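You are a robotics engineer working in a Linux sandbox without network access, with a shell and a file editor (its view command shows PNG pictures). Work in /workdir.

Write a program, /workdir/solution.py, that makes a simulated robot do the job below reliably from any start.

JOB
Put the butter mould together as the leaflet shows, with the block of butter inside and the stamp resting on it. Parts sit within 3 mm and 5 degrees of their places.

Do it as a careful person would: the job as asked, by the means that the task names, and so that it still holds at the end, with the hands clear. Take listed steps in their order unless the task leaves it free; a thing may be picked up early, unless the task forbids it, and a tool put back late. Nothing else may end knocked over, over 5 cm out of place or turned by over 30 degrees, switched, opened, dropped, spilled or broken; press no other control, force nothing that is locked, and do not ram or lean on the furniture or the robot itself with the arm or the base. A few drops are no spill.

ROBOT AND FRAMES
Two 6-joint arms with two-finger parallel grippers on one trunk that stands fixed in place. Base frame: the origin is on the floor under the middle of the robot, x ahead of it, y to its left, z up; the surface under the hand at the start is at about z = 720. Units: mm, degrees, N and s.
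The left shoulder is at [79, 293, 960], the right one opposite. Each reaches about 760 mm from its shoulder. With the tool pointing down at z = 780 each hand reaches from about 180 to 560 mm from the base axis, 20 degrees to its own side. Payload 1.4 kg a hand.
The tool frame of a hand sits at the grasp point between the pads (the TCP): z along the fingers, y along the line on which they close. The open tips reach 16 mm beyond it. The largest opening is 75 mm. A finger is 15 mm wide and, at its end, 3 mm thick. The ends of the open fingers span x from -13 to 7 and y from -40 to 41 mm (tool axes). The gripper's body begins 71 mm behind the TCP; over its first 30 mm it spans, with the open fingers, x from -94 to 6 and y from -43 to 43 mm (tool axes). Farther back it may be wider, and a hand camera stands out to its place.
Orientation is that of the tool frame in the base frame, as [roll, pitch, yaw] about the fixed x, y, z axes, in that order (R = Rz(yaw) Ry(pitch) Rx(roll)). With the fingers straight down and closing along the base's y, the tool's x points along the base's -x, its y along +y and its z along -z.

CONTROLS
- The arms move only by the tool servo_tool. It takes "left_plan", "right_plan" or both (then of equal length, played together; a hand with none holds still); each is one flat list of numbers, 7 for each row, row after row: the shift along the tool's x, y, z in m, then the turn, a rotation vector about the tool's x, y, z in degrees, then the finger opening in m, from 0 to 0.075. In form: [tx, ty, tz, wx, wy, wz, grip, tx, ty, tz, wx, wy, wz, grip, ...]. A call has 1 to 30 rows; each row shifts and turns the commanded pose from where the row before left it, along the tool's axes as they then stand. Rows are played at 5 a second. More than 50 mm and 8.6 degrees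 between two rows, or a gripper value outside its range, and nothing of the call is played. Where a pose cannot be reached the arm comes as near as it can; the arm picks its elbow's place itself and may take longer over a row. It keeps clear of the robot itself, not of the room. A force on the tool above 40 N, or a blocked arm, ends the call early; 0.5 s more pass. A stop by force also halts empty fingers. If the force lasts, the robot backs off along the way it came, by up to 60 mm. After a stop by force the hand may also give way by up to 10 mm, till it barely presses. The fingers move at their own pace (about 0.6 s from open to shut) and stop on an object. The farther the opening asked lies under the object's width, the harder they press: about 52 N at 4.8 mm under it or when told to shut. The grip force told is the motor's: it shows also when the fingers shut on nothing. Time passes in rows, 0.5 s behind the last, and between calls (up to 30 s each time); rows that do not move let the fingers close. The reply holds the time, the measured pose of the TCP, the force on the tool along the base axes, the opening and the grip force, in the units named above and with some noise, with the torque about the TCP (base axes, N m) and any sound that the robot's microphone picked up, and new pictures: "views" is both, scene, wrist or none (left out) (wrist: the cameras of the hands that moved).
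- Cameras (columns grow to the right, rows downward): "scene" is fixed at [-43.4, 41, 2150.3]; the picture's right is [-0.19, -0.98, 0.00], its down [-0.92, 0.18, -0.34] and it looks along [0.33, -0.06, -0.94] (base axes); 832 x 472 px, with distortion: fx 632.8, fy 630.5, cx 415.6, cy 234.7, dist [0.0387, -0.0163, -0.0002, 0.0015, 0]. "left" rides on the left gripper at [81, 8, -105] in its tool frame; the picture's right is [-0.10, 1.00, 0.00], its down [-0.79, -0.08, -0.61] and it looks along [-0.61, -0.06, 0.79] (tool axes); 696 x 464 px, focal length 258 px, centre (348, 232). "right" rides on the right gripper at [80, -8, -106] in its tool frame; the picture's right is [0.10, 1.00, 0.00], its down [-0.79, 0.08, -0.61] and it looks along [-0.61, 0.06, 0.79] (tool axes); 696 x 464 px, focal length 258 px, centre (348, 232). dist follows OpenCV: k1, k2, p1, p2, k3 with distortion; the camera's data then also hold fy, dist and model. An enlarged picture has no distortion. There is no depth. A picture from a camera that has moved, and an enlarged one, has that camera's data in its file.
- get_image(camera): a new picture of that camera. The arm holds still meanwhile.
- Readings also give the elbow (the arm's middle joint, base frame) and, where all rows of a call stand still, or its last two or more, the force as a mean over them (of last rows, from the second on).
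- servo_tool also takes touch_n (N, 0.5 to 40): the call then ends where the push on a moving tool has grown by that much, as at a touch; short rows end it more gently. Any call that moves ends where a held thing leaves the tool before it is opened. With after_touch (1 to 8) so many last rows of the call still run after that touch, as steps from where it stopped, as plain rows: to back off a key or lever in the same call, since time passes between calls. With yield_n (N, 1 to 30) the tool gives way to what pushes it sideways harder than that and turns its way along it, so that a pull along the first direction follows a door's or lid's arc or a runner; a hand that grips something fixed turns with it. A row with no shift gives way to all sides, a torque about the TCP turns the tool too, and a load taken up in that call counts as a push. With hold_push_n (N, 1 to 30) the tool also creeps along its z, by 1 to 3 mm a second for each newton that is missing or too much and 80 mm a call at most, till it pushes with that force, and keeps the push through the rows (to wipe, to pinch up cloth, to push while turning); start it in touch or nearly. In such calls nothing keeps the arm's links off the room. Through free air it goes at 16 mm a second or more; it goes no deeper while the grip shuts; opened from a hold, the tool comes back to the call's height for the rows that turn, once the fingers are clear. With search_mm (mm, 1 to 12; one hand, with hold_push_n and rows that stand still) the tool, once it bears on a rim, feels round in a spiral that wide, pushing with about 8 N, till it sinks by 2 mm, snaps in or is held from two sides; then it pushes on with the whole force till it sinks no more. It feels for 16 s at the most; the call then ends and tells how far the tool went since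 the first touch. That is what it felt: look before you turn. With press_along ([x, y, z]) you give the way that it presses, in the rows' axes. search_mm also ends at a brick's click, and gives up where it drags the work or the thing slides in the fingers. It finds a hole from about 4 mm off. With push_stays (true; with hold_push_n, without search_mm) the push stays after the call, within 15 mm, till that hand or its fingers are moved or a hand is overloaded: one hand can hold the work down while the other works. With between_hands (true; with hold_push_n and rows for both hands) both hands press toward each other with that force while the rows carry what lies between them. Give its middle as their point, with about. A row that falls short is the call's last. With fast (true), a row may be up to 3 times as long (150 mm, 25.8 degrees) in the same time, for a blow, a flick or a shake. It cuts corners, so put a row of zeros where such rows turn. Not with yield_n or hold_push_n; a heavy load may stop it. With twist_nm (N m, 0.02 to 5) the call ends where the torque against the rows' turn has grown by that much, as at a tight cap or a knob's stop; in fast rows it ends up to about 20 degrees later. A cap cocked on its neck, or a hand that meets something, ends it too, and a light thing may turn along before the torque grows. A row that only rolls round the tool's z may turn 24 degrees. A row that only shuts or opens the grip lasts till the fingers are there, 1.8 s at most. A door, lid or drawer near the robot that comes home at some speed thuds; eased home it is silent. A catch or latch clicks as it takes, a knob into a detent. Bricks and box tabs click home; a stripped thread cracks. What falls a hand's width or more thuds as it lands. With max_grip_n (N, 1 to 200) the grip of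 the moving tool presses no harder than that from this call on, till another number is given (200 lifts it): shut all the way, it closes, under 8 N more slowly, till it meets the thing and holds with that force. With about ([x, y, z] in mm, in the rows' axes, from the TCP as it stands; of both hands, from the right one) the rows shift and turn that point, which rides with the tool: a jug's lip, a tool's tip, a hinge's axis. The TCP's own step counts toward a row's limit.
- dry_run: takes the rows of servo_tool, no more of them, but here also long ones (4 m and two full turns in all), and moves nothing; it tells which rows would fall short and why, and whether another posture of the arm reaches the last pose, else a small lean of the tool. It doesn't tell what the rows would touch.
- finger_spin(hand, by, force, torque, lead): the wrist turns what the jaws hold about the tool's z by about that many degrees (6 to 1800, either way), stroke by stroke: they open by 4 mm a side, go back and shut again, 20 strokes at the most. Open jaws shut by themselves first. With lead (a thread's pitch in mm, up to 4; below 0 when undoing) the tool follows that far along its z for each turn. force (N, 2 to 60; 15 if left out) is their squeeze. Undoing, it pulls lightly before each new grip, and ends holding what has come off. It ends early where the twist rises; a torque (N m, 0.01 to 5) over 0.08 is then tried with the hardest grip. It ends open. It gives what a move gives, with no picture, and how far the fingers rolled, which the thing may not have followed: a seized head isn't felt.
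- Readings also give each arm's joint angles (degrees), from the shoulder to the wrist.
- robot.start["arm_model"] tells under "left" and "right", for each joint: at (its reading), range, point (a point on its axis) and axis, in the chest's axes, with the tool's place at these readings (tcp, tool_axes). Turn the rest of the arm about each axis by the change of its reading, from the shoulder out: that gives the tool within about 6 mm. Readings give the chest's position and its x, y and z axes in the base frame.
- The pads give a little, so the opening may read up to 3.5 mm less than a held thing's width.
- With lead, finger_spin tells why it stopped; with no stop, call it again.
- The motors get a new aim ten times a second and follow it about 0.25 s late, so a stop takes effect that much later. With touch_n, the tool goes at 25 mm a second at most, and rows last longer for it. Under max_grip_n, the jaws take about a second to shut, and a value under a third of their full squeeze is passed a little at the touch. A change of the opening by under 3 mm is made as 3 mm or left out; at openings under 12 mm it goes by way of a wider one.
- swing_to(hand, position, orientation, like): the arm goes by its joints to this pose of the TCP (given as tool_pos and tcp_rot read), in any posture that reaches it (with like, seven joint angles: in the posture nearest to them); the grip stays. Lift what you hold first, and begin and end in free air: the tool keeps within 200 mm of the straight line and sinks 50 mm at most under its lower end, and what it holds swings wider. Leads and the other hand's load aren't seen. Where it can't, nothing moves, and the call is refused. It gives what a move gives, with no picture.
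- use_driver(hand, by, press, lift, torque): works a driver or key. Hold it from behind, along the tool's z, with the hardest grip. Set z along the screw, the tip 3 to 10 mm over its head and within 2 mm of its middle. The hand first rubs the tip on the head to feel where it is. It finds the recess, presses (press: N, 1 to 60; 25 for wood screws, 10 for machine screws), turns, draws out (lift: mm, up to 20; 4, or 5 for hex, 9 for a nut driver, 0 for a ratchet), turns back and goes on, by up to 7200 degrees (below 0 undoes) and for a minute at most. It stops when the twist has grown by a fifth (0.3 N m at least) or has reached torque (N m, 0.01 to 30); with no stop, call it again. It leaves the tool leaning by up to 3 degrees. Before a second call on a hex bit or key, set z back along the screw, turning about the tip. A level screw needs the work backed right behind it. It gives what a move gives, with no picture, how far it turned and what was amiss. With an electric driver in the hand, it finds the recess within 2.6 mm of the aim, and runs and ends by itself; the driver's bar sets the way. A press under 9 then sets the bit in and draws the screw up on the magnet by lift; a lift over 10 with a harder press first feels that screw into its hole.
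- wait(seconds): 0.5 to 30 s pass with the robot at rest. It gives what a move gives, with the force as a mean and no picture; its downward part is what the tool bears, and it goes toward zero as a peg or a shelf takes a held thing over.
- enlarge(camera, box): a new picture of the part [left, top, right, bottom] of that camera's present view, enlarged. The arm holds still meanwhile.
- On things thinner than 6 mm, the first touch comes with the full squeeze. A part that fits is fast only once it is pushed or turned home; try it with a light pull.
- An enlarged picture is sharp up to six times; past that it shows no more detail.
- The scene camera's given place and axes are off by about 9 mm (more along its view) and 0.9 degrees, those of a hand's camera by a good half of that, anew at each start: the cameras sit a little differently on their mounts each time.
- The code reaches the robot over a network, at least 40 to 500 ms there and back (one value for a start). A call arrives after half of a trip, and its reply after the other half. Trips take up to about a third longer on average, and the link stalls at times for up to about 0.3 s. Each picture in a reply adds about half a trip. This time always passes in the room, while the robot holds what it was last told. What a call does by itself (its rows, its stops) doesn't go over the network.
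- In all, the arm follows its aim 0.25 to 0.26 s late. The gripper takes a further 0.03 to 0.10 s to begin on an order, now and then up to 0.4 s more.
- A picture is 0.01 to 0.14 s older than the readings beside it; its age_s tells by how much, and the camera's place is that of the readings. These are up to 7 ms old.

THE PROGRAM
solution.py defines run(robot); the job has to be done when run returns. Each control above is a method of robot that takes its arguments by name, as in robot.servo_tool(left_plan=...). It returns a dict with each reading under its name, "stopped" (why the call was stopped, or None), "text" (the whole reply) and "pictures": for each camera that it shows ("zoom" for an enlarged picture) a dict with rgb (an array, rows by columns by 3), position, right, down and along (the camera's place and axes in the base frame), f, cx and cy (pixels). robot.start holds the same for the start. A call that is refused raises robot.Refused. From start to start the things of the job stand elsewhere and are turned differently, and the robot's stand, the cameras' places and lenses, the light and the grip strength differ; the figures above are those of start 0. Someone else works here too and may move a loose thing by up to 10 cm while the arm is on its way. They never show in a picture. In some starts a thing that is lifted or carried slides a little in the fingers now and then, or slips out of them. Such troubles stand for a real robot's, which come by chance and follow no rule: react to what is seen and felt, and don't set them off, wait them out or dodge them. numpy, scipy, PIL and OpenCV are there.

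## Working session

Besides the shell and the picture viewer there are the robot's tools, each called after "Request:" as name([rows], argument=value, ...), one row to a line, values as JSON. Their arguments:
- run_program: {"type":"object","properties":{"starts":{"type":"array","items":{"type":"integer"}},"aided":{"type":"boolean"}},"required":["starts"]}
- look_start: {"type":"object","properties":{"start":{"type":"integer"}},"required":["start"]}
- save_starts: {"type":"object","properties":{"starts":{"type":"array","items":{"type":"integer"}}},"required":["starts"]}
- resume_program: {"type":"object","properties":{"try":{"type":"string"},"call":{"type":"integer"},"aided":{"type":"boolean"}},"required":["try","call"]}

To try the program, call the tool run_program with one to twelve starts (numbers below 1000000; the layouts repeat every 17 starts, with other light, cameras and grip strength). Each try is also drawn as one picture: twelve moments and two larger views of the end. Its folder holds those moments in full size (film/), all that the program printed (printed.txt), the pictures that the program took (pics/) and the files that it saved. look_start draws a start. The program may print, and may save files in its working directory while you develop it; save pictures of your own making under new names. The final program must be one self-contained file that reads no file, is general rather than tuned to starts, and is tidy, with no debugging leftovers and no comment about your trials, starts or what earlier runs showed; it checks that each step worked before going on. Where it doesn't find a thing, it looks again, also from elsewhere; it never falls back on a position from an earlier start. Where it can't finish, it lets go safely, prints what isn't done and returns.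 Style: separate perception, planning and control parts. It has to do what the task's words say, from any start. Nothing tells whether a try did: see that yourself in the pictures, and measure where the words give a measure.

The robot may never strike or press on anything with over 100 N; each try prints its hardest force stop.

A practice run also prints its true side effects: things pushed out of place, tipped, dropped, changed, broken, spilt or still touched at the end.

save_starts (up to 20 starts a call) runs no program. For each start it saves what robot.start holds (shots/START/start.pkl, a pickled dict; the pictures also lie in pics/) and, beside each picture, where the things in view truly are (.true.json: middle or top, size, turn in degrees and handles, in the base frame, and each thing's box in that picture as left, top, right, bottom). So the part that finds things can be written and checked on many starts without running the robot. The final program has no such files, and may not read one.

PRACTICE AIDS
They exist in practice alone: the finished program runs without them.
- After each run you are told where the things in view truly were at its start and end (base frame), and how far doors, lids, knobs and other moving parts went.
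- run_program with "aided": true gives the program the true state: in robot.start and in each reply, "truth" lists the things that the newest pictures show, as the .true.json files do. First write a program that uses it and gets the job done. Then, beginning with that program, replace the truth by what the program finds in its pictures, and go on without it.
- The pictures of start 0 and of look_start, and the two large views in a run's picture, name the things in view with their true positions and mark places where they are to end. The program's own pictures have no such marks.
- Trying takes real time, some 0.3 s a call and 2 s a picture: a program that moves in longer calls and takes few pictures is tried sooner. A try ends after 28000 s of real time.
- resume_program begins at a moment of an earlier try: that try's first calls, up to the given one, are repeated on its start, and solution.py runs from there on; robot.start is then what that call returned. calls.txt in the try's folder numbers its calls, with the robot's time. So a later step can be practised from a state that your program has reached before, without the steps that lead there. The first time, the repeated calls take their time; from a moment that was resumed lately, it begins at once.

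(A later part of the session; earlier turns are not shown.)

```bash
cd /workdir && ls -la src dev && wc -l src/*.py && cat src/0*.py src/10_geometry.py src/20_shape.py
```

```text
dev:
total 2960
drwxr-xr-x 2 agent agent    4096 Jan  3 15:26 .
drwxr-xr-x 9 agent agent    4096 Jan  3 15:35 ..
-rw-r--r-- 1 agent agent    2834 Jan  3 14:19 basic.py
-rw-r--r-- 1 agent agent     268 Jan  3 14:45 build.py
-rw-r--r-- 1 agent agent    2190 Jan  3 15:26 colours.py
-rw-r--r-- 1 agent agent    1391 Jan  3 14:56 fingers.py
-rw-r--r-- 1 agent agent    3064 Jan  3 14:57 fingers2.py
-rw-r--r-- 1 agent agent    2304 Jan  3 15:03 harness.py
-rw-r--r-- 1 agent agent    3835 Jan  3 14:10 kb.py
-rw-r--r-- 1 agent agent    1767 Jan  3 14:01 kin.py
-rw-r--r-- 1 agent agent     977 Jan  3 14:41 kp.py
-rw-r--r-- 1 agent agent  162544 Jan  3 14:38 lay.png
-rw-r--r-- 1 agent agent     337 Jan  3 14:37 lay.py
-rw-r--r-- 1 agent agent    1170 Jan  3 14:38 laydraw.py
-rw-r--r-- 1 agent agent   16222 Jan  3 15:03 layouts.py
-rw-r--r-- 1 agent agent  167778 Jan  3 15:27 m1.png
-rw-r--r-- 1 agent agent 2580006 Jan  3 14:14 m2.png
-rw-r--r-- 1 agent agent    2255 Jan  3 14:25 meas1.py
-rw-r--r-- 1 agent agent    4347 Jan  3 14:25 measure.py
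-rw-r--r-- 1 agent agent     629 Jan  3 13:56 mont.py
-rw-r--r-- 1 agent agent     597 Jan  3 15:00 t_cal.py
-rw-r--r-- 1 agent agent    1245 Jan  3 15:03 t_ins.py
-rw-r--r-- 1 agent agent     602 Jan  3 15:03 t_plan.py
-rw-r--r-- 1 agent agent    2268 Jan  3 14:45 t_prec.py
-rw-r--r-- 1 agent agent    1158 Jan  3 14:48 t_prec2.py
-rw-r--r-- 1 agent agent    1009 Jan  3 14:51 t_prec3.py
-rw-r--r-- 1 agent agent     389 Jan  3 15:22 t_survey.py
-rw-r--r-- 1 agent agent     250 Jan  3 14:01 truth.py

src:
total 112
drwxr-xr-x 2 agent agent  4096 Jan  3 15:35 .
drwxr-xr-x 9 agent agent  4096 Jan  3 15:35 ..
-rw-r--r-- 1 agent agent   160 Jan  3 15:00 00_head.py
-rw-r--r-- 1 agent agent  3728 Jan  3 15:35 10_geometry.py
-rw-r--r-- 1 agent agent  3223 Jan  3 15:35 20_shape.py
-rw-r--r-- 1 agent agent  2949 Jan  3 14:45 22_linkage.py
-rw-r--r-- 1 agent agent  2452 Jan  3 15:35 24_hand.py
-rw-r--r-- 1 agent agent   991 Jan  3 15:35 25_room.py
-rw-r--r-- 1 agent agent  8300 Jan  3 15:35 26_parts.py
-rw-r--r-- 1 agent agent 12725 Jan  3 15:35 30_fit.py
-rw-r--r-- 1 agent agent  5055 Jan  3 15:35 35_detect.py
-rw-r--r-- 1 agent agent 13420 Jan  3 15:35 40_world.py
-rw-r--r-- 1 agent agent 10516 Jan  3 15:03 60_plan.py
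-rw-r--r-- 1 agent agent  4435 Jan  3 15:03 70_arm.py
-rw-r--r-- 1 agent agent  6077 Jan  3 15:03 80_skills.py
    9 src/00_head.py
  101 src/10_geometry.py
   55 src/20_shape.py
   51 src/22_linkage.py
   46 src/24_hand.py
   20 src/25_room.py
  153 src/26_parts.py
  255 src/30_fit.py
   80 src/35_detect.py
  287 src/40_world.py
  183 src/60_plan.py
   77 src/70_arm.py
  130 src/80_skills.py
 1447 total
import collections
import dataclasses
import functools
import itertools
import math

import cv2
import numpy as np
from scipy.spatial.transform import Rotation
# ----------------------------------------------------------------------------
# Geometry
# ----------------------------------------------------------------------------

def pose(rotation=np.eye(3), position=(0, 0, 0)):
    """A 4 x 4 rigid transform, or an array of them."""
    matrix = np.zeros(np.broadcast_shapes(np.shape(rotation)[:-2], np.shape(position)[:-1]) + (4, 4))
    matrix[..., :3, :3], matrix[..., :3, 3], matrix[..., 3, 3] = rotation, position, 1
    return matrix


def shift(x=0.0, y=0.0, z=0.0):
    return pose(position=np.stack(np.broadcast_arrays(x, y, z), axis=-1))


def turn(axis, degrees):
    """A turn about the x, y or z axis."""
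    i, j = {"x": (1, 2), "y": (2, 0), "z": (0, 1)}[axis]
    cos, sin = np.cos(np.radians(degrees)), np.sin(np.radians(degrees))
    matrix = np.broadcast_to(np.eye(4), np.shape(degrees) + (4, 4)).copy()
    matrix[..., i, i], matrix[..., i, j], matrix[..., j, i], matrix[..., j, j] = cos, -sin, sin, cos
    return matrix


def inverse(matrix):
    back = np.swapaxes(matrix[..., :3, :3], -1, -2)
    return pose(back, -(back @ matrix[..., :3, 3:])[..., 0])


def apply(matrix, points):
    origin = matrix[..., :3, 3] if matrix.ndim == 2 else matrix[..., None, :3, 3]
    return np.asarray(points, float) @ np.swapaxes(matrix[..., :3, :3], -1, -2) + origin


def from_twist(twist):
    """The transform of a shift (mm) and a rotation vector (degrees)."""
    return pose(cv2.Rodrigues(np.radians(np.asarray(twist[3:], float)))[0], twist[:3])


def to_twist(matrix):
    return np.r_[matrix[:3, 3], Rotation.from_matrix(matrix[:3, :3]).as_rotvec(degrees=True)]


def adjoint(matrix):
    """Carries small twists from the frame `matrix` to the frame it is given in."""
    x, y, z = np.radians(matrix[:3, 3])
    result = np.zeros((6, 6))
    result[:3, :3] = result[3:, 3:] = matrix[:3, :3]
    result[:3, 3:] = np.array([[0, -z, y], [z, 0, -x], [-y, x, 0]]) @ matrix[:3, :3]
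    return result


def between(start, end, fraction):
    return start @ from_twist(to_twist(inverse(start) @ end) * fraction)


def heading(matrix):
    return math.degrees(math.atan2(matrix[1, 0], matrix[0, 0]))


def tilt(matrix):
    return math.degrees(math.acos(np.clip(matrix[2, 2], -1, 1)))


def box(x, y, z):
    """A box from its three (low, high) ranges; a single number is a centred width."""
    return np.array([(-r / 2, r / 2) if np.isscalar(r) else sorted(r) for r in (x, y, z)], float).T


def box_corners(boxes):
    picks = np.array(list(itertools.product((0, 1), repeat=3)))
    return np.asarray(boxes)[..., picks, [0, 1, 2]]


def box_distance(boxes, points):
    """The distance of each point from the nearest box (negative inside)."""
    beyond = np.maximum(boxes[:, 0] - points[:, None], points[:, None] - boxes[:, 1])
    outside = np.linalg.norm(np.maximum(beyond, 0), axis=2)
    return (outside + np.minimum(beyond.max(axis=2), 0)).min(axis=1)


def fill_with_balls(boxes):
    """Balls (x, y, z, radius) that fill some boxes."""
    balls = []
    for low, high in boxes:
        radius = (high - low).min() / 2
        spans = [np.linspace(a + radius, b - radius, 1 + math.ceil((b - a - 2 * radius) / max(1.5 * radius, 14)))
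                 for a, b in zip(low, high)]
        balls += [centre + (radius,) for centre in itertools.product(*spans)]
    return np.array(balls)


def rays_blocked(boxes, eye, points):
    """Which of the sight lines from `eye` to `points` pass through a box."""
    step = points - eye
    step[np.abs(step) < 1e-9] = 1e-9
    ends = (boxes - eye)[None] / step[:, None, None]
    enter, leave = ends.min(axis=2).max(axis=2), ends.max(axis=2).min(axis=2)
    return ((enter < leave) & (enter < 1) & (leave > 0)).any(axis=1)


# ----------------------------------------------------------------------------
# Models of the robot and of the parts
# ----------------------------------------------------------------------------

class Shape:
    """A solid made of boxes, with points sampled along its edges. A knob is round and dark, and gives no edges."""

    def __init__(self, boxes, knob=(), radius=0.0, spacing=4.0):
        self.boxes, self.knob = np.array(boxes), np.array(knob)
        self.solid = np.array(list(boxes) + list(knob))
        self.radius = radius
        self.corners = box_corners(self.solid).reshape(-1, 3)
        self.balls = fill_with_balls(self.solid)
        samples = [sample for axis in range(3) for sample in self._edges_along(axis, spacing)]
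        self.points, self.along, self.face_a, self.face_b, self.convex, self.edge = (
            np.array(column) for column in zip(*samples))
        self.edge = np.unique(self.edge, axis=0, return_inverse=True)[1].ravel()

    def _edges_along(self, axis, spacing):
        """Where one, or three, of the four quadrants round a grid line are solid, it is an edge."""
        along, across, upward = np.roll(np.eye(3), -axis, axis=0)
        cuts = [np.unique(self.boxes @ direction) for direction in (along, across, upward)]
        signs = np.array([(1, 1), (1, -1), (-1, 1), (-1, -1)])
        for b, c in itertools.product(cuts[1], cuts[2]):
            origin = b * across + c * upward
            probes = origin + 0.01 * signs @ np.array([across, upward])
            spans = [(low, high, tuple(box_distance(self.boxes, probes + along * (low + high) / 2) < 0))
                     for low, high in zip(cuts[0], cuts[0][1:])]
            for filled, run in itertools.groupby(spans, key=lambda span: span[2]):
                if sum(filled) not in (1, 3):
                    continue
                run, convex = list(run), sum(filled) == 1
                low, high = run[0][0] + self.radius + 1, run[-1][1] - self.radius - 1
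                out = -signs[filled.index(True)] if convex else signs[filled.index(False)]
                count = max(2, round((high - low) / spacing))
                for t in low + (np.arange(count) + 0.5) / count * (high - low):
                    yield origin + t * along, along, out[0] * across, out[1] * upward, convex, (axis, b, c, low)

    def edges_from(self, eye):
        """The edge samples that face `eye`: their indices, their places, and which are outline."""
        rays = eye - self.points
        front_a, front_b = (rays * self.face_a).sum(1) > 0, (rays * self.face_b).sum(1) > 0
        facing = np.where(self.convex, front_a | front_b, front_a & front_b)
        outline, points = front_a != front_b, self.points
        if self.radius:
            bisector = self.face_a + self.face_b
            sideways = np.cross(rays, self.along)
            sideways *= np.sign((sideways * bisector).sum(1, keepdims=True))
            normal = np.where(outline[:, None], sideways, bisector)
            normal /= np.linalg.norm(normal, axis=1, keepdims=True) + 1e-9
            points = points + self.radius * (normal - bisector)
        index = np.flatnonzero(facing)
        return index, points[index], outline[index]
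```

```bash
cd /workdir && cat src/22_linkage.py src/24_hand.py src/25_room.py src/26_parts.py
```

```text
class Linkage:
    """The kinematics of one arm. Joint angles run from the shoulder out; all methods take arrays."""

    UPPER_ARM, FOREARM, WRIST, SHOULDER_OFFSET, STRAIGHT_ELBOW = 264.0, 252.25, 74.0, 20.0, 13.76
    TOOL = shift(44.0, 0.0, 166.27)
    LOW = np.array([-148, -88, 22, -88, 2, -118.0])
    HIGH = np.array([173, 118, 175, 88, 178, 118.0])

    def __init__(self, side):
        self.sign = 1 if side == "right" else -1
        self.root = np.array([60, -300 * self.sign, 960.0])

    def frames(self, joints):
        """Frames at the shoulder, the elbow, the forearm's end, the wrist and the tool; z runs along each link."""
        q = np.moveaxis(np.asarray(joints, float), -1, 0)
        shoulder = shift(*self.root) @ turn("z", self.sign * q[0]) @ shift(self.SHOULDER_OFFSET) @ turn("y", q[1])
        elbow = shoulder @ shift(z=self.UPPER_ARM) @ turn("y", q[2] - self.STRAIGHT_ELBOW)
        knuckle = elbow @ shift(z=self.FOREARM) @ turn("y", q[3] + self.STRAIGHT_ELBOW)
        wrist = knuckle @ shift(z=self.WRIST) @ turn("x", self.sign * (q[4] - 90))
        return shoulder, elbow, knuckle, wrist, wrist @ turn("z", self.sign * q[5]) @ self.TOOL

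    def forward(self, joints):
        return self.frames(joints)[-1]

    def inverse(self, tool, spare=0.0):
        """The joint angles for a tool pose; beyond reach, those of the arm `spare` mm short of straight."""
        wrist = tool @ inverse(self.TOOL)
        x, y, z = np.moveaxis(wrist[..., :3, 3] - self.root, -1, 0)
        azimuth = np.degrees(np.arctan2(y, x))
        local = turn("z", -azimuth) @ wrist
        pitch = np.arctan2(local[..., 0, 2], local[..., 2, 2]) % (2 * math.pi)
        sideways = -np.degrees(np.arcsin(np.clip(local[..., 1, 2], -1, 1)))
        roll = np.degrees(np.arctan2(local[..., 1, 0], local[..., 1, 1]))
        out, up = np.hypot(x, y) - self.SHOULDER_OFFSET - self.WRIST * np.sin(pitch), z - self.WRIST * np.cos(pitch)
        a, b = self.UPPER_ARM, self.FOREARM
        span = np.minimum(np.hypot(out, up), a + b - spare)
        bend = np.arccos(np.clip((span ** 2 - a * a - b * b) / (2 * a * b), -1, 1))
        lean = np.degrees(np.arctan2(out, up) - np.arctan2(b * np.sin(bend), a + b * np.cos(bend)))
        elbow = np.degrees(bend) + self.STRAIGHT_ELBOW
        return np.stack([self.sign * azimuth, lean, elbow, np.degrees(pitch) - lean - elbow,
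                         90 + self.sign * sideways, self.sign * roll], axis=-1)

    def margin(self, joints):
        """How many degrees the tightest joint is from the end of its range."""
        return np.minimum(joints - self.LOW, self.HIGH - joints).min(axis=-1)

    def jacobian(self, joints):
        """The tool's twist, in its own frame, for one degree of each joint."""
        steps = inverse(self.forward(joints)) @ self.forward(joints + 1e-3 * np.eye(6))
        return np.vstack([steps[:, :3, 3].T, np.degrees(steps[:, (2, 0, 1), (1, 2, 0)]).T]) / 1e-3

TABLE = 720.0
FULL_OPENING = 75.0
DOWN = pose(np.diag([-1.0, 1.0, -1.0]))
PAD = np.array([-3.0, 0.0, 6.0])

# A finger in the tool's frame, from its tip back: z, the x of its back edge, and its thickness.
FINGER = np.array([(16, -4.8, 2.5), (11, -9.4, 3.5), (6, -14.0, 4.4), (0, -18.9, 5.5), (-8, -23.9, 6.8),
                   (-14, -27.7, 8.7), (-20, -31.6, 11.3), (-30, -41, 15.5), (-40, -56, 19.7), (-50, -72, 26),
                   (-60, -95, 32)])
FINGER_FRONT = 6.0
HAND_BODY = [box((-95, 7), 96, (-90, -60)), box((-74, -14), 60, (-200, -90))]
HAND_CAMERA = [box((-14, 78), 24, (-122, -106)), box((74, 102), 42, (-128, -100))]
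ARM_LINKS = [box(84, 76, (-40, 300)), box(84, 76, (-40, 288)), box((-100, 36), 68, (-30, 106))]


def finger_boxes(opening):
    return [box((back, FINGER_FRONT + 1), (sign * opening / 2, sign * (opening / 2 + thickness + 0.5)), (low, high + 0.5))
            for sign in (1, -1) for (high, _, _), (low, back, thickness) in zip(FINGER, FINGER[1:])]


FINGER_BALLS = np.array([(x, sign * thickness / 2, min(z, 16 - thickness / 2), thickness / 2)
                         for sign in (1, -1) for z, back, thickness in FINGER
                         for x in np.linspace(back + thickness / 2, FINGER_FRONT - thickness / 2, 4)])
HAND_BALLS = np.vstack([FINGER_BALLS, fill_with_balls(HAND_BODY + HAND_CAMERA) + (0, 0, 0, 3)])
HAND_BALL_SIDES = np.r_[np.sign(FINGER_BALLS[:, 1]), np.zeros(len(HAND_BALLS) - len(FINGER_BALLS))]
LINK_BALLS = [fill_with_balls([link]) + (0, 0, 0, 6) for link in ARM_LINKS]


class FingerOutline:
    """The outline of the two fingers as their own camera sees it; it serves as a Shape."""

    radius = 0.0

    def __init__(self, opening):
        back = [(x, 0, z) for z, x, _ in FINGER[:7]]
        front = [(FINGER_FRONT, 0, FINGER[0, 0])] + [(FINGER_FRONT, thickness, z) for z, _, thickness in FINGER[:9]]
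        pieces = np.array([pair for line in (back, front) for pair in zip(line, line[1:])]) + (0, opening / 2, 0)
        pieces = np.vstack([pieces, pieces * (1, -1, 1)])
        self.edge = np.repeat(np.arange(len(pieces)), 3)
        self.along = (pieces[:, 1] - pieces[:, 0])[self.edge]
        self.points = pieces[self.edge, 0] + self.along * np.tile((0.2, 0.5, 0.8), len(pieces))[:, None]
        self.face_a = self.face_b = np.zeros_like(self.points)

    def edges_from(self, eye):
        return np.arange(len(self.points)), self.points, np.ones(len(self.points), bool)

def placed_balls(frames, balls):
    centres = apply(frames, balls[..., :3])
    return np.concatenate([centres, np.broadcast_to(balls[..., 3:], centres.shape[:-1] + (1,))], axis=-1)


def hand_balls(tools, openings):
    apart = np.multiply.outer(np.multiply.outer(openings, HAND_BALL_SIDES / 2), (0, 1, 0, 0))
    return placed_balls(tools, HAND_BALLS + apart)


def clearance(balls, solids, enough=60.0):
    """For each set of balls, the gap to the table or the nearest solid."""
    flat = balls.reshape(-1, 4)
    gaps = np.minimum(flat[:, 2] - flat[:, 3] - TABLE, enough)
    for frame, boxes in solids:
        local = apply(inverse(frame), flat[:, :3])
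        beyond = np.maximum(boxes[:, 0].min(axis=0) - local, local - boxes[:, 1].max(axis=0)).max(axis=1)
        near = np.flatnonzero(beyond - flat[:, 3] < gaps)
        gaps[near] = np.minimum(gaps[near], box_distance(boxes, local[near]) - flat[near, 3])
    return gaps.reshape(balls.shape[:-1]).min(axis=-1, initial=enough)
# Each material's colours from full light to deep shade, where the table looks like TABLE_COLOUR, and their scatter.
Material = collections.namedtuple("Material", "shades scatter")
TABLE_COLOUR = (160, 134, 104)
TABLE_TOP = Material(((185, 157, 124), TABLE_COLOUR, (120, 97, 70)), 3.5)
PALE_WOOD = Material(((265, 220, 165), (225, 182, 132), (180, 138, 85), (110, 78, 36)), 6)
RACK_WOOD = Material(((205, 165, 116), (159, 124, 80), (106, 76, 34), (70, 45, 10)), 5)
ORANGE_WOOD = Material(((230, 170, 116), (160, 102, 42), (115, 68, 15), (80, 44, 5)), 7)
DARK_WOOD = Material(((135, 100, 86), (105, 66, 40), (81, 45, 12), (52, 27, 4)), 7)
RED = Material(((220, 100, 90), (150, 55, 42), (80, 16, 4)), 14)
YELLOW = Material(((278, 258, 180), (235, 215, 130), (200, 180, 80), (150, 124, 44)), 10)
WHITE = Material(((290, 285, 272), (225, 215, 200), (175, 167, 155)), 7)
MATERIALS = (TABLE_TOP, PALE_WOOD, RACK_WOOD, ORANGE_WOOD, DARK_WOOD, RED, YELLOW, WHITE)

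Grasps = collections.namedtuple("Grasps", "tools width cost")
PITCHES = range(-60, 61, 10)
ROLL_SHARES = np.array([0, -0.5, 0.5, -1, 1])


def pinches(spots, roll=0.0, rest=np.eye(4)):
    """Tool poses in a part's frame, for spots (x, y, z, yaw, width, cost) where the pads meet it as it lies at `rest`.

    A pitch leans the hand within the pads' plane. Each grasp has a row of rolls, which lean it across; the part follows
    the pads as they shut, so it is always held as by the first of the row.
    """
    rows = np.array([spot + way for spot in spots for way in itertools.product((0, 180), PITCHES)], float)
    x, y, z, yaw, width, cost, flip, pitch = rows.T
    upright, lean = inverse(rest) @ shift(x, y, z) @ turn("z", yaw + flip) @ DOWN, turn("y", pitch) @ shift(*-PAD)
    return Grasps(upright[:, None] @ turn("x", roll * ROLL_SHARES) @ lean[:, None], width, cost + (pitch / 30) ** 2)


def joined(*sets):
    return Grasps(*map(np.concatenate, zip(*sets)))


@dataclasses.dataclass(eq=False)
class Fit:
    """How a part goes into the mould. Poses are in the base's frame."""

    seats: tuple                # its places; each lists the poses that are as good as one another
    slack: tuple                # how loosely it sits there (mm, degrees)
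    rim: float                  # how far above its seat it first meets the mould
    corner: tuple               # the corner of its underside that goes in first
    entry: tuple                # rows of: that corner's offset (out along x, out along y, up), then pitch, roll and yaw
    press: float = 6.0          # how far beyond the seat the soft arm is sent to press it home
    drop: float = 0.0           # how far above the seat the fingers have to let go of it


@dataclasses.dataclass(eq=False)
class Kind:
    """A sort of thing. Its frame lies in the middle of its underside, with x along its length."""

    name: str
    shape: Shape
    material: Material
    grasps: Grasps = None
    fit: Fit = None
    rests: tuple = (np.eye(4),)     # the ways in which it can lie on the table
    play: float = 24.0              # how much wider than the part the fingers open to take it
    force: float = 200.0            # the most that they may squeeze it


def frame_boxes(outer, inner, heights):
    """Four walls round a rectangular opening."""
    return ([box(outer[0], (sign * inner[1] / 2, sign * outer[1] / 2), heights) for sign in (1, -1)]
            + [box((sign * inner[0] / 2, sign * outer[0] / 2), outer[1], heights) for sign in (1, -1)])


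def rack_shape(length, width, spacing, gap):
    rails = [box(length, (centre + sign * gap, centre + sign * (gap + 7)), (0, 24))
             for centre in (spacing, -spacing) for sign in (1, -1)]
    return Shape([box(length, width, (0, RACK_FLOOR))] + rails)


def both_ways(seat):
    return seat, seat @ turn("z", 180)


def on_side(width, height):
    return shift(0, -height / 2, width / 2) @ turn("x", -90)


def on_end(length, height):
    return tuple(shift(-sign * height / 2, 0, length / 2) @ turn("y", sign * 90) for sign in (1, -1))


RACK_FLOOR, SLOT_FLOOR, BASE_TOP = 8.0, 12.0, 22.0

BASE = Kind(
    "base",
    Shape([box(230, 140, (0, SLOT_FLOOR)), box(230, 54, (0, BASE_TOP))] + frame_boxes((230, 140), (161, 80), (0, BASE_TOP))),
    PALE_WOOD,
    pinches([(x, y, 25, 0, width, (x / 50) ** 2 + abs(y) / 30) for x in (-60, -30, 0, 30, 60)
             for y, width in ((0, 54), (55, 30), (-55, 30))]),
    play=9.0)
SIDE_BOARD = Kind(
    "side board",
    Shape([box(131.6, (-1, 6), (0, 70)), box(93, 12, (0, 70))]
          + [box((sign * 57.5, sign * end), 12, (0, height)) for sign in (1, -1) for end, height in ((65.8, 70), (80, 54))]),
    ORANGE_WOOD,
    joined(pinches([(sign * x, 0, z, 0, 12, (x / 45) ** 2) for x, z in ((20, 55), (36, 55), (55, 55), (68, 44))
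                    for sign in (1, -1)] + [(0, 0, 55, 0, 12, 0)], 6),
           pinches([(x, 0, 14, 0, 70, 0) for x in (-30, 0, 30)], rest=on_side(12, 70))),
    Fit(seats=tuple((turn("z", yaw) @ shift(0, 33.5, SLOT_FLOOR),) for yaw in (0, 180)),
        slack=(0.35, 0.35, 0.15, 1.0, 0.1, 0.15), rim=10.0, corner=(80, 6),
        entry=((-6, -3, 13, 4, 8, 0), (-6, -3, 5, 4, 8, 0), (-6, 4, 3, 4, 8, 0), (-6, 2, 1, 4, 0, 0), (4, 0, 0, 4, 0, 0),
               (3, 0, -3, 0, 0, 0))),
    rests=(np.eye(4), on_side(12, 70), *on_end(160, 54)))
END_BOARD = Kind(
    "end board",
    Shape([box(64, 10, (0, 60))], spacing=3.0),
    DARK_WOOD,
    joined(pinches([(x, 0, z, 0, 10, (x / 12) ** 2 + (z - 46) / 8) for x in (-8, -4, 0, 4, 8) for z in (46, 53)], 6),
           pinches([(0, y, 12, 90, 64, 0) for y in (0, 12)], rest=on_side(10, 60))),
    Fit(seats=tuple(both_ways(shift(x, 0, BASE_TOP) @ turn("z", 90)) for x in (52, -52)),
        slack=(0.5, 0.5, 0.15, 0.4, 0.2, 0.4), rim=60.0, corner=(32, 5),
        entry=((-2, -3, 63, 8, 8, 0), (-2, -3, 55, 8, 8, 0), (-2, 3, 52, 8, 8, 0), (0, 1, 50, 8, 0, 0), (1.5, 0, 48, 0, 0, 2),
               (1.5, 0, 47, 0, 0, -2), (0.5, 0, 45, 0, 0, 0))),
    rests=(np.eye(4), on_side(10, 60)))
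HOOP = Kind(
    "hoop",
    Shape(frame_boxes((158, 104), (134.5, 80.5), (0, 16))),
    RED,
    pinches([(x, y, z, 90, 11.75, (y / 12) ** 2 + (z - 14) / 4) for x in (73.1, -73.1) for y in (-8, 0, 8) for z in (14, 17)], 14),
    Fit(seats=(both_ways(shift(z=SLOT_FLOOR + 54)),), slack=(1.0, 0.7, 0.2, 0.2, 0.2, 0.4), rim=16.0, corner=(67.25, 40.25),
        entry=((3, 4, 19, 2, 5, 0), (3, 4, 10, 2, 5, 0), (-3, -3, 8, 2, 5, 0), (-2, -2, 4, 0, 0, 0), (0, 0, -3, 0, 0, 0))),
    play=18.0)
BUTTER = Kind(
    "butter",
    Shape([box(88, 50, (0, 46))], radius=3.0, spacing=3.0),
    YELLOW,
    joined(pinches([(x, 0, 45, 0, 50, (x / 10) ** 2) for x in (-10, 0, 10)], 8),
           pinches([(x, 0, 35, 0, 46, 1) for x in (-10, 0, 10)], rest=on_side(50, 46))),
    Fit(seats=(both_ways(shift(z=BASE_TOP)),), slack=(1.8, 1.5, 0.5, 0.5, 0.5, 1.5), rim=60.0, corner=(44, 25),
        entry=((0, 0, 64, 0, 0, 0), (0, 0, 45, 0, 0, 0), (0, 0, 28, 0, 0, 0)), press=0.0, drop=28.0),
    rests=(np.eye(4), on_side(50, 46), *on_end(88, 46)), play=25.0, force=6.0)
STAMP = Kind(
    "stamp",
    Shape([box(91, 52, (0, 10))], knob=[box(24, 24, (10, 58)), box(16, 30, (10, 58)), box(30, 16, (10, 58))], spacing=3.0),
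    PALE_WOOD,
    pinches([(0, 0, 48, yaw, 30, 0) for yaw in range(0, 180, 15)]),
    Fit(seats=(both_ways(shift(z=BASE_TOP + 46)),), slack=(1.0, 1.0, 0.8, 0.6, 0.6, 1.0), rim=14.0, corner=(45.5, 26),
        entry=((-2, -2, 17, 3, 5, 0), (-2, -2, 9, 3, 5, 0), (2.5, 2.5, 7, 3, 5, 0), (1.5, 1.5, 4, 0, 0, 0), (0, 0, -1, 0, 0, 0)),
        press=3.0),
    rests=(np.eye(4), shift(0, -20, 27.7) @ turn("x", -105)), play=28.0)
LONG_RACK = Kind("long rack", rack_shape(130, 124, 40, 7), RACK_WOOD,
                 pinches([(x, y, 23, 0, 28, (x / 50) ** 2) for x in (-45, -22, 0, 22, 45) for y in (40, -40)], 4))
SHORT_RACK = Kind("short rack", rack_shape(80, 104, 30, 6), RACK_WOOD,
                  pinches([(x, y, 23, 0, 26, (x / 30) ** 2) for x in (-22, 0, 22) for y in (30, -30)], 4))
SLAB = Kind("slab", Shape([box(140, 100, (0, 10))]), WHITE)
LEAFLET = Kind("leaflet", Shape([box(420, (0, 2), (0, 282))], spacing=8.0), WHITE, rests=(turn("x", -20),))

RACKS = {LONG_RACK: (SIDE_BOARD, 40), SHORT_RACK: (END_BOARD, 30)}
STEPS = (SIDE_BOARD, END_BOARD, HOOP, BUTTER, STAMP)
```

```bash
cd /workdir && cat src/30_fit.py src/35_detect.py
```

```text
# ----------------------------------------------------------------------------
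# Perception
# ----------------------------------------------------------------------------

class Link:
    """An uncertain transform. Chains of links place the cameras and the parts."""

    def __init__(self, value):
        self.value, self.slots = value, None

    def matrix(self):
        return self.value

    def basis(self):
        """The twist, in the link's own frame, for a unit change of each parameter."""
        return np.eye(6)

    def moved(self, value, change):
        return value @ from_twist(change)


def chain_pose(chain):
    return functools.reduce(np.matmul, (link.matrix() for link in chain))


class Belief:
    """The joint uncertainty of all links (an error-state Kalman filter)."""

    def __init__(self):
        self.links, self.covariance = [], np.zeros((0, 0))

    def add(self, link, spread):
        link.slots = slice(6 * len(self.links), 6 * len(self.links) + 6)
        self.links.append(link)
        self.covariance = np.pad(self.covariance, (0, 6))
        self.loosen(link, spread)
        return link

    def loosen(self, link, spread, axes=np.eye(4)):
        root = adjoint(axes) * np.asarray(spread, float)
        self.covariance[link.slots, link.slots] += root @ root.T

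    def reset(self, link, value):
        link.value = value
        self.covariance[link.slots, :] = self.covariance[:, link.slots] = 0

    def save(self):
        return [link.value for link in self.links], self.covariance.copy()

    def restore(self, saved, change=None):
        self.covariance = saved[1].copy()
        for link, value in zip(self.links, saved[0]):
            link.value = value if change is None else link.moved(value, change[link.slots])

    def jacobian(self, chain):
        """How the end of a chain twists (robot's frame) with every parameter."""
        result, frame = np.zeros((6, len(self.covariance))), np.eye(4)
        for link in chain:
            frame = frame @ link.matrix()
            result[:, link.slots] += adjoint(frame) @ link.basis()
        return result

    def spread(self, chain, other):
        """The standard deviations of one chain's end against another's, in its own frame."""
        relative = adjoint(inverse(chain_pose(chain))) @ (self.jacobian(chain) - self.jacobian(other))
        return np.sqrt(np.diag(relative @ self.covariance @ relative.T))

    def sighted(self, chain, camera, spread):
        """Notes that a chain's end lies within `spread` mm of the camera's sight line to where it is believed to be."""
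        origin = chain_pose(chain)[:3, 3]
        ray = origin - chain_pose(camera)[:3, 3]
        relative = adjoint(shift(*-origin))[:3] @ (self.jacobian(chain) - self.jacobian(camera))
        rows = (np.eye(3) - np.outer(ray, ray) / (ray @ ray)) @ relative
        shared = rows @ self.covariance
        self.covariance = self.covariance - shared.T @ np.linalg.solve(shared @ rows.T + spread ** 2 * np.eye(3), shared)


class Body:
    """A shape at the end of a chain of links."""

    def __init__(self, name, shape, link):
        self.name, self.shape, self.link, self.parent = name, shape, link, None

    @property
    def chain(self):
        return (self.parent.chain if self.parent else []) + [self.link]

    @property
    def pose(self):
        return chain_pose(self.chain)


class View:
    """An undistorted picture, taken by the camera at the end of a chain."""

    def __init__(self, camera, picture, chain):
        self.camera, self.chain, rgb = camera, chain, np.ascontiguousarray(picture["rgb"])
        self.focal = np.array([picture["f"], picture.get("fy", picture["f"])], float)
        self.centre = np.array([picture["cx"], picture["cy"]], float) - 0.5
        if np.any(picture.get("dist", 0)):
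            matrix = np.vstack([np.c_[np.diag(self.focal), self.centre], (0, 0, 1)])
            rgb = cv2.undistort(rgb, matrix, np.array(picture["dist"], float))
        self.size = np.array(rgb.shape[1::-1])
        self.image = cv2.GaussianBlur(rgb.astype(np.float32), (0, 0), 0.7)

    @property
    def pose(self):
        return chain_pose(self.chain)

    def pixels(self, in_camera):
        return in_camera[..., :2] / np.maximum(in_camera[..., 2:], 1) * self.focal + self.centre

    def project(self, points):
        return self.pixels(apply(inverse(self.pose), points))

    def shows(self, pixels, margin=0):
        return ((pixels >= margin) & (pixels <= self.size - 1 - margin)).all(axis=-1)

    def colours(self, pixels):
        pixels = pixels.astype(np.float32)
        return cv2.remap(self.image, pixels[..., 0], pixels[..., 1], cv2.INTER_LINEAR, borderMode=cv2.BORDER_REPLICATE)


def hidden(points, eye, solids):
    """Which points are behind one of the solids, each a pose and its boxes."""
    result = np.zeros(len(points), bool)
    for frame, boxes in solids:
        local = inverse(frame)
        ends, start = apply(local, points), apply(local, eye)
        hull = np.array([[boxes[:, 0].min(axis=0), boxes[:, 1].max(axis=0)]])
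        suspects = np.flatnonzero(~result & rays_blocked(hull, start, ends))
        if len(suspects):
            result[suspects] = rays_blocked(boxes, start, ends[suspects])
    return result


class EdgeSamples:
    """The visible edge points of some bodies, and how they move across their edges in a picture."""

    def __init__(self, belief, view, bodies, solids):
        camera, camera_jacobian = view.pose, belief.jacobian(view.chain)
        parts = [self._of_body(view, camera, body, solids, belief.jacobian(body.chain) - camera_jacobian)
                 for body in bodies]
        self.owner = np.concatenate([np.full(len(part[0]), i) for i, part in enumerate(parts)])
        self.pixel, self.normal, self.jacobian, self.outline, self.noise = map(np.concatenate, zip(*parts))

    @staticmethod
    def _of_body(view, camera, body, solids, twist_jacobian):
        shape, frame, eye = body.shape, body.pose, camera[:3, 3]
        to_camera = inverse(camera) @ frame
        index, points, outline = shape.edges_from(apply(inverse(frame), eye))
        outward = (shape.face_a + shape.face_b)[index]
        keep = view.shows(view.pixels(apply(to_camera, points)), 3) & (outline | (shape.radius == 0))
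        keep[keep] = ~hidden(apply(frame, (shape.points[index] + 0.05 * outward)[keep]), eye, solids)
        index, points, outline, outward = index[keep], points[keep], outline[keep], outward[keep]
        seen = apply(to_camera, points)
        pixel = view.pixels(seen)
        tangent = view.pixels(apply(to_camera, points + 0.1 * shape.along[index])) - pixel
        normal = tangent[:, ::-1] * (1, -1) / (np.linalg.norm(tangent, axis=1, keepdims=True) + 1e-9)
        beside = view.pixels(apply(to_camera, points + 0.1 * outward)) - pixel
        normal *= np.where((beside * normal).sum(1) < 0, -1, 1)[:, None]
        slope = normal * view.focal / seen[:, 2:]
        gradient = np.c_[slope, -(slope * seen[:, :2]).sum(1) / seen[:, 2]]
        by_twist = np.c_[gradient, np.radians(np.cross(seen, gradient))]
        # The samples of one edge share its error, so each counts for less the more there are.
        shared = 0.15 ** 2 + ((0.08 + 0.1 * shape.radius) * view.focal[0] / seen[:, 2]) ** 2
        noise = 0.4 ** 2 + shared * np.bincount(shape.edge[index], minlength=1)[shape.edge[index]]
        return pixel, normal, by_twist @ adjoint(inverse(camera)) @ twist_jacobian, outline, noise

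    def peaks(self, view, reach, step):
        """Strengths and exact offsets of the picture's edges on a line across each sample."""
        offsets = step * np.arange(-math.ceil(reach / step) - 2, math.ceil(reach / step) + 3)
        line = self.pixel[:, None] + offsets[None, :, None] * self.normal[:, None]
        tangent = self.normal[:, None, ::-1] * (1, -1)
        profile = sum(view.colours(line + t * tangent) for t in (-1.5, 0, 1.5)) / 3
        contrast = np.linalg.norm(profile[:, 2:] - profile[:, :-2], axis=2) / (2 * step)
        before, here, after = contrast[:, :-2], contrast[:, 1:-1], contrast[:, 2:]
        is_peak = (here > before) & (here >= after) & view.shows(line[:, 2:-2], 1)
        strength = is_peak * np.clip((here / (25 + profile[:, 2:-2].mean(axis=2)) - 0.015) / 0.06, 0, 1)
        exact = offsets[2:-2] + is_peak * step * 0.5 * (before - after) / np.minimum(before - 2 * here + after, -1e-9)
        return strength.astype(np.float32), exact.astype(np.float32)


def search_edges(samples, view, root, rng):
    """Tries many shifts that the belief allows and lets each slide to the nearest edges; gives the best."""
    left, scale, right = np.linalg.svd(samples.jacobian @ root, full_matrices=False)
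    count = len(samples.pixel)
    rank = int(np.clip((scale > 0.3 * math.sqrt(count)).sum(), 1, 12))
    motion = (left[:, :rank] * scale[:rank]).astype(np.float32)
    typical = np.percentile(np.linalg.norm(motion, axis=1), 70)
    strength, exact = samples.peaks(view, np.clip(3 * typical + 4, 6, 150), 1.0)
    strength *= np.where(samples.outline, 1.0, 0.6)[:, None].astype(np.float32)
    middle, rows = strength.shape[1] // 2, np.arange(count)
    products = (motion[:, :, None] * motion[:, None, :]).reshape(count, -1)
    guesses = rng.normal(size=(int(np.clip(60 * typical, 40, 900)), rank)).astype(np.float32)
    guesses[0] = 0
    evidence = min(0.3, 60 / count)
    for width in np.geomspace(max(1.2, 0.3 * typical), 1.2, 5):
        kernel = np.exp(-0.5 * (np.arange(-math.ceil(3 * width), math.ceil(3 * width) + 1) / width) ** 2)[None]
        mass, moment = (cv2.filter2D(a, -1, kernel, borderType=cv2.BORDER_CONSTANT) for a in (strength, strength * exact))
        target, trust = moment / np.maximum(mass, 1e-4), mass / (mass + 0.3)
        for _ in range(3):
            cells = np.clip(np.rint(guesses @ motion.T).astype(int) + middle, 0, 2 * middle)
            weights = trust[rows, cells] * (evidence / width ** 2)
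            normal = (weights @ products).reshape(-1, rank, rank) + np.eye(rank)
            guesses = np.linalg.solve(normal, ((weights * target[rows, cells]) @ motion)[..., None])[..., 0].astype(np.float32)
        cells = np.clip(np.rint(guesses @ motion.T).astype(int) + middle, 0, 2 * middle)
        score = 2 * evidence * trust[rows, cells].sum(axis=1) - 0.5 * (guesses ** 2).sum(axis=1)
        guesses = guesses[np.argsort(-score)[:max(20, len(guesses) // 2)]]
    return guesses[0] @ right[:rank]


def fit_edges(belief, view, bodies, solids, rng):
    """Updates the belief so that the bodies' edges lie on the picture's.

    Returns, for each body, the share of its visible edges that the picture bears out, and their number of samples.
    """
    prior = belief.save()
    values, vectors = np.linalg.eigh(belief.covariance)
    root = vectors * np.sqrt(np.maximum(values, 0))
    change = np.zeros(len(root))
    for stage, reach in enumerate((None, 5, 3, 2, 1.5)):
        samples = EdgeSamples(belief, view, bodies, solids())
        if len(samples.pixel) < 12:
            belief.restore(prior)
            return [(0.0, 0)] * len(bodies)
        if reach is None:
            change = search_edges(samples, view, root, rng)
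        else:
            strength, exact = samples.peaks(view, reach, 0.5)
            best = (strength * np.exp(-0.5 * (exact / (0.6 * reach)) ** 2)).argmax(axis=1)
            strength, offset = (a[np.arange(len(best)), best] for a in (strength, exact))
            motion, step = samples.jacobian @ root, np.zeros(len(root))
            for _ in range(3):
                miss = offset - motion @ step
                weights = strength / samples.noise / (1 + (miss / (0.3 * reach)) ** 2) ** 2
                information = (motion.T * weights) @ motion + np.eye(len(root))
                step = np.linalg.solve(information, motion.T @ (weights * offset) - change)
            change = change + step
        belief.restore(prior, root @ change)
    belief.covariance = root @ np.linalg.solve(information, root.T)
    borne_out = (strength > 0.15) & (np.abs(offset - motion @ step) < 1.0)
    counts = np.where(samples.outline, 1.0, 0.3 + 0.7 * borne_out)
    owned = [samples.owner == i for i in range(len(bodies))]
    return [(borne_out[own].sum() / max(counts[own].sum(), 1), int(own.sum())) for own in owned]



def edge_evidence(belief, view, body, solids):
    """How many more of a body's visible edge samples the picture bears out than not."""
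    samples = EdgeSamples(belief, view, [body], solids)
    if len(samples.pixel) == 0:
        return 0
    strength, exact = samples.peaks(view, 1.5, 0.5)
    return (2 * ((strength > 0.15) & (np.abs(exact) < 1.5)).any(axis=1) - 1).sum()
class ColourMaps:
    """How well each pixel of a view fits each material, from 0 to 1. What known things cover counts for less."""

    TO_FEATURES = np.array([[0.2, 0.25, 0.05], [1, -1, 0], [0, 0.8, -0.8]], np.float32).T

    def __init__(self, view, known, solids):
        self.view = view
        features = (view.image * np.float32(TABLE_COLOUR / self._table_colour(solids))) @ self.TO_FEATURES
        fits = [self._likelihood(features, material) for material in MATERIALS]
        rivals = [np.max(fits[1:], axis=0)] + [fits[0]] * (len(fits) - 1)
        covered = np.zeros(features.shape[:2], np.uint8)
        for frame, boxes in known:
            for corners in apply(inverse(view.pose) @ frame, box_corners(boxes)):
                if corners[:, 2].min() > 20:
                    cv2.fillConvexPoly(covered, cv2.convexHull(np.int32(view.pixels(corners))), 1)
        maps = np.array([fit / (fit + rival + 4e-4) for fit, rival in zip(fits, rivals)])
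        maps[:, covered > 0] *= 0.6
        maps[0, covered > 0] = 0.6
        self.maps = np.pad(maps, ((0, 0), (1, 1), (1, 1)), constant_values=0.25)

    def _table_colour(self, solids):
        points = np.array(list(itertools.product(range(300, 650, 8), range(-450, 350, 8), [TABLE + 1])))
        pixels = self.view.project(points)
        bare = self.view.shows(pixels) & ~hidden(points, self.view.pose[:3, 3], solids)
        return np.median(self.view.colours(pixels[bare][None])[0], axis=0) if bare.sum() > 50 else np.array(TABLE_COLOUR)

    def _likelihood(self, features, material):
        shades, nearest = np.float32(material.shades) @ self.TO_FEATURES, np.float32(np.inf)
        for light, dark in zip(shades, shades[1:]):
            offset, step = features - light, dark - light
            offset -= np.clip(offset @ step / (step @ step), 0, 1)[..., None] * step
            nearest = np.minimum(nearest, np.einsum("...i,...i", offset, offset))
        return (1 + nearest / (8 * material.scatter ** 2)) ** -5 / material.scatter ** 2

    def scores(self, places, points, materials, weights):
        """For each place, the weighted fit of some points with the materials expected there."""
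        pixels = self.view.pixels(apply(inverse(self.view.pose) @ places, points))
        cells = np.clip(pixels + 1.5, 0, self.view.size + 1).astype(np.int32)
        return self.maps[materials, cells[..., 1], cells[..., 0]] @ weights


def template(members, rng):
    """Points in some things (kind, pose on the table) and on the table round them, with their materials and weights."""
    groups = []
    for kind, place in members:
        shape = kind.shape
        inset = (shape.points - 4 * (shape.face_a + shape.face_b))[shape.convex]
        bulk = shape.boxes[rng.integers(len(shape.boxes), size=25)]
        groups.append((apply(place, np.vstack([rng.choice(inset, 45), rng.uniform(bulk[:, 0], bulk[:, 1])])), kind.material))
        if len(shape.knob):
            groups.append((apply(place, rng.uniform(*shape.knob[0], size=(25, 3))), DARK_WOOD))
    corners = np.vstack([apply(place, kind.shape.corners) for kind, place in members])
    ground = rng.uniform(corners.min(axis=0) - 18, corners.max(axis=0) + 18, size=(3000, 3)) * (1, 1, 0)
    gaps = np.min([box_distance(kind.shape.solid, apply(inverse(place), ground)) for kind, place in members], axis=0)
    ring, inside = ground[(gaps > 7) & (gaps < 16)][:60], sum(len(points) for points, _ in groups)
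    materials = [MATERIALS.index(material) for points, material in groups + [(ring, TABLE_TOP)] for _ in points]
    weights = np.r_[np.full(inside, 0.65 / inside), np.full(len(ring), 0.35 / len(ring))]
    return np.vstack([points for points, _ in groups] + [ring]), np.array(materials), weights


def likely_places(maps, members, rng):
    """Where on the table some things that stand together may be: pairs of a score and a pose."""
    points, materials, weights = template(members, rng)

    def scores(guesses, picks=slice(None)):
        places = shift(guesses[..., 0], guesses[..., 1], TABLE) @ turn("z", guesses[..., 2])
        return maps.scores(places, points[picks], materials[picks], weights[picks])

    grid = np.stack(np.meshgrid(np.arange(100, 1000, 12.0), np.arange(-800, 700, 12.0), 0), axis=-1).reshape(-1, 3)
    grid[:, 2] = rng.uniform(0, 360, len(grid))
    grid = grid[np.argsort(-scores(grid, materials > 0))[:1200], None] + np.outer(np.arange(0, 360, 15), (0, 0, 1))
    grid, seeds = grid.reshape(-1, 3), []
    for guess in grid[np.argsort(-scores(grid, slice(None, None, 2)))[:3000]]:
        if len(seeds) < 24 and all((np.abs((guess - seed + 180) % 360 - 180) > (30, 30, 25)).any() for seed in seeds):
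            seeds.append(guess)
    seeds = np.array(seeds)
    for step in (8, 6, 4, 3, 2):
        guesses = seeds[:, None] + step * np.vstack([np.zeros(3), rng.normal(size=(60, 3))])
        seeds = guesses[np.arange(len(seeds)), scores(guesses).argmax(axis=1)]
    return [(score, shift(x, y, TABLE) @ turn("z", yaw)) for score, (x, y, yaw) in zip(scores(seeds), seeds)]
```

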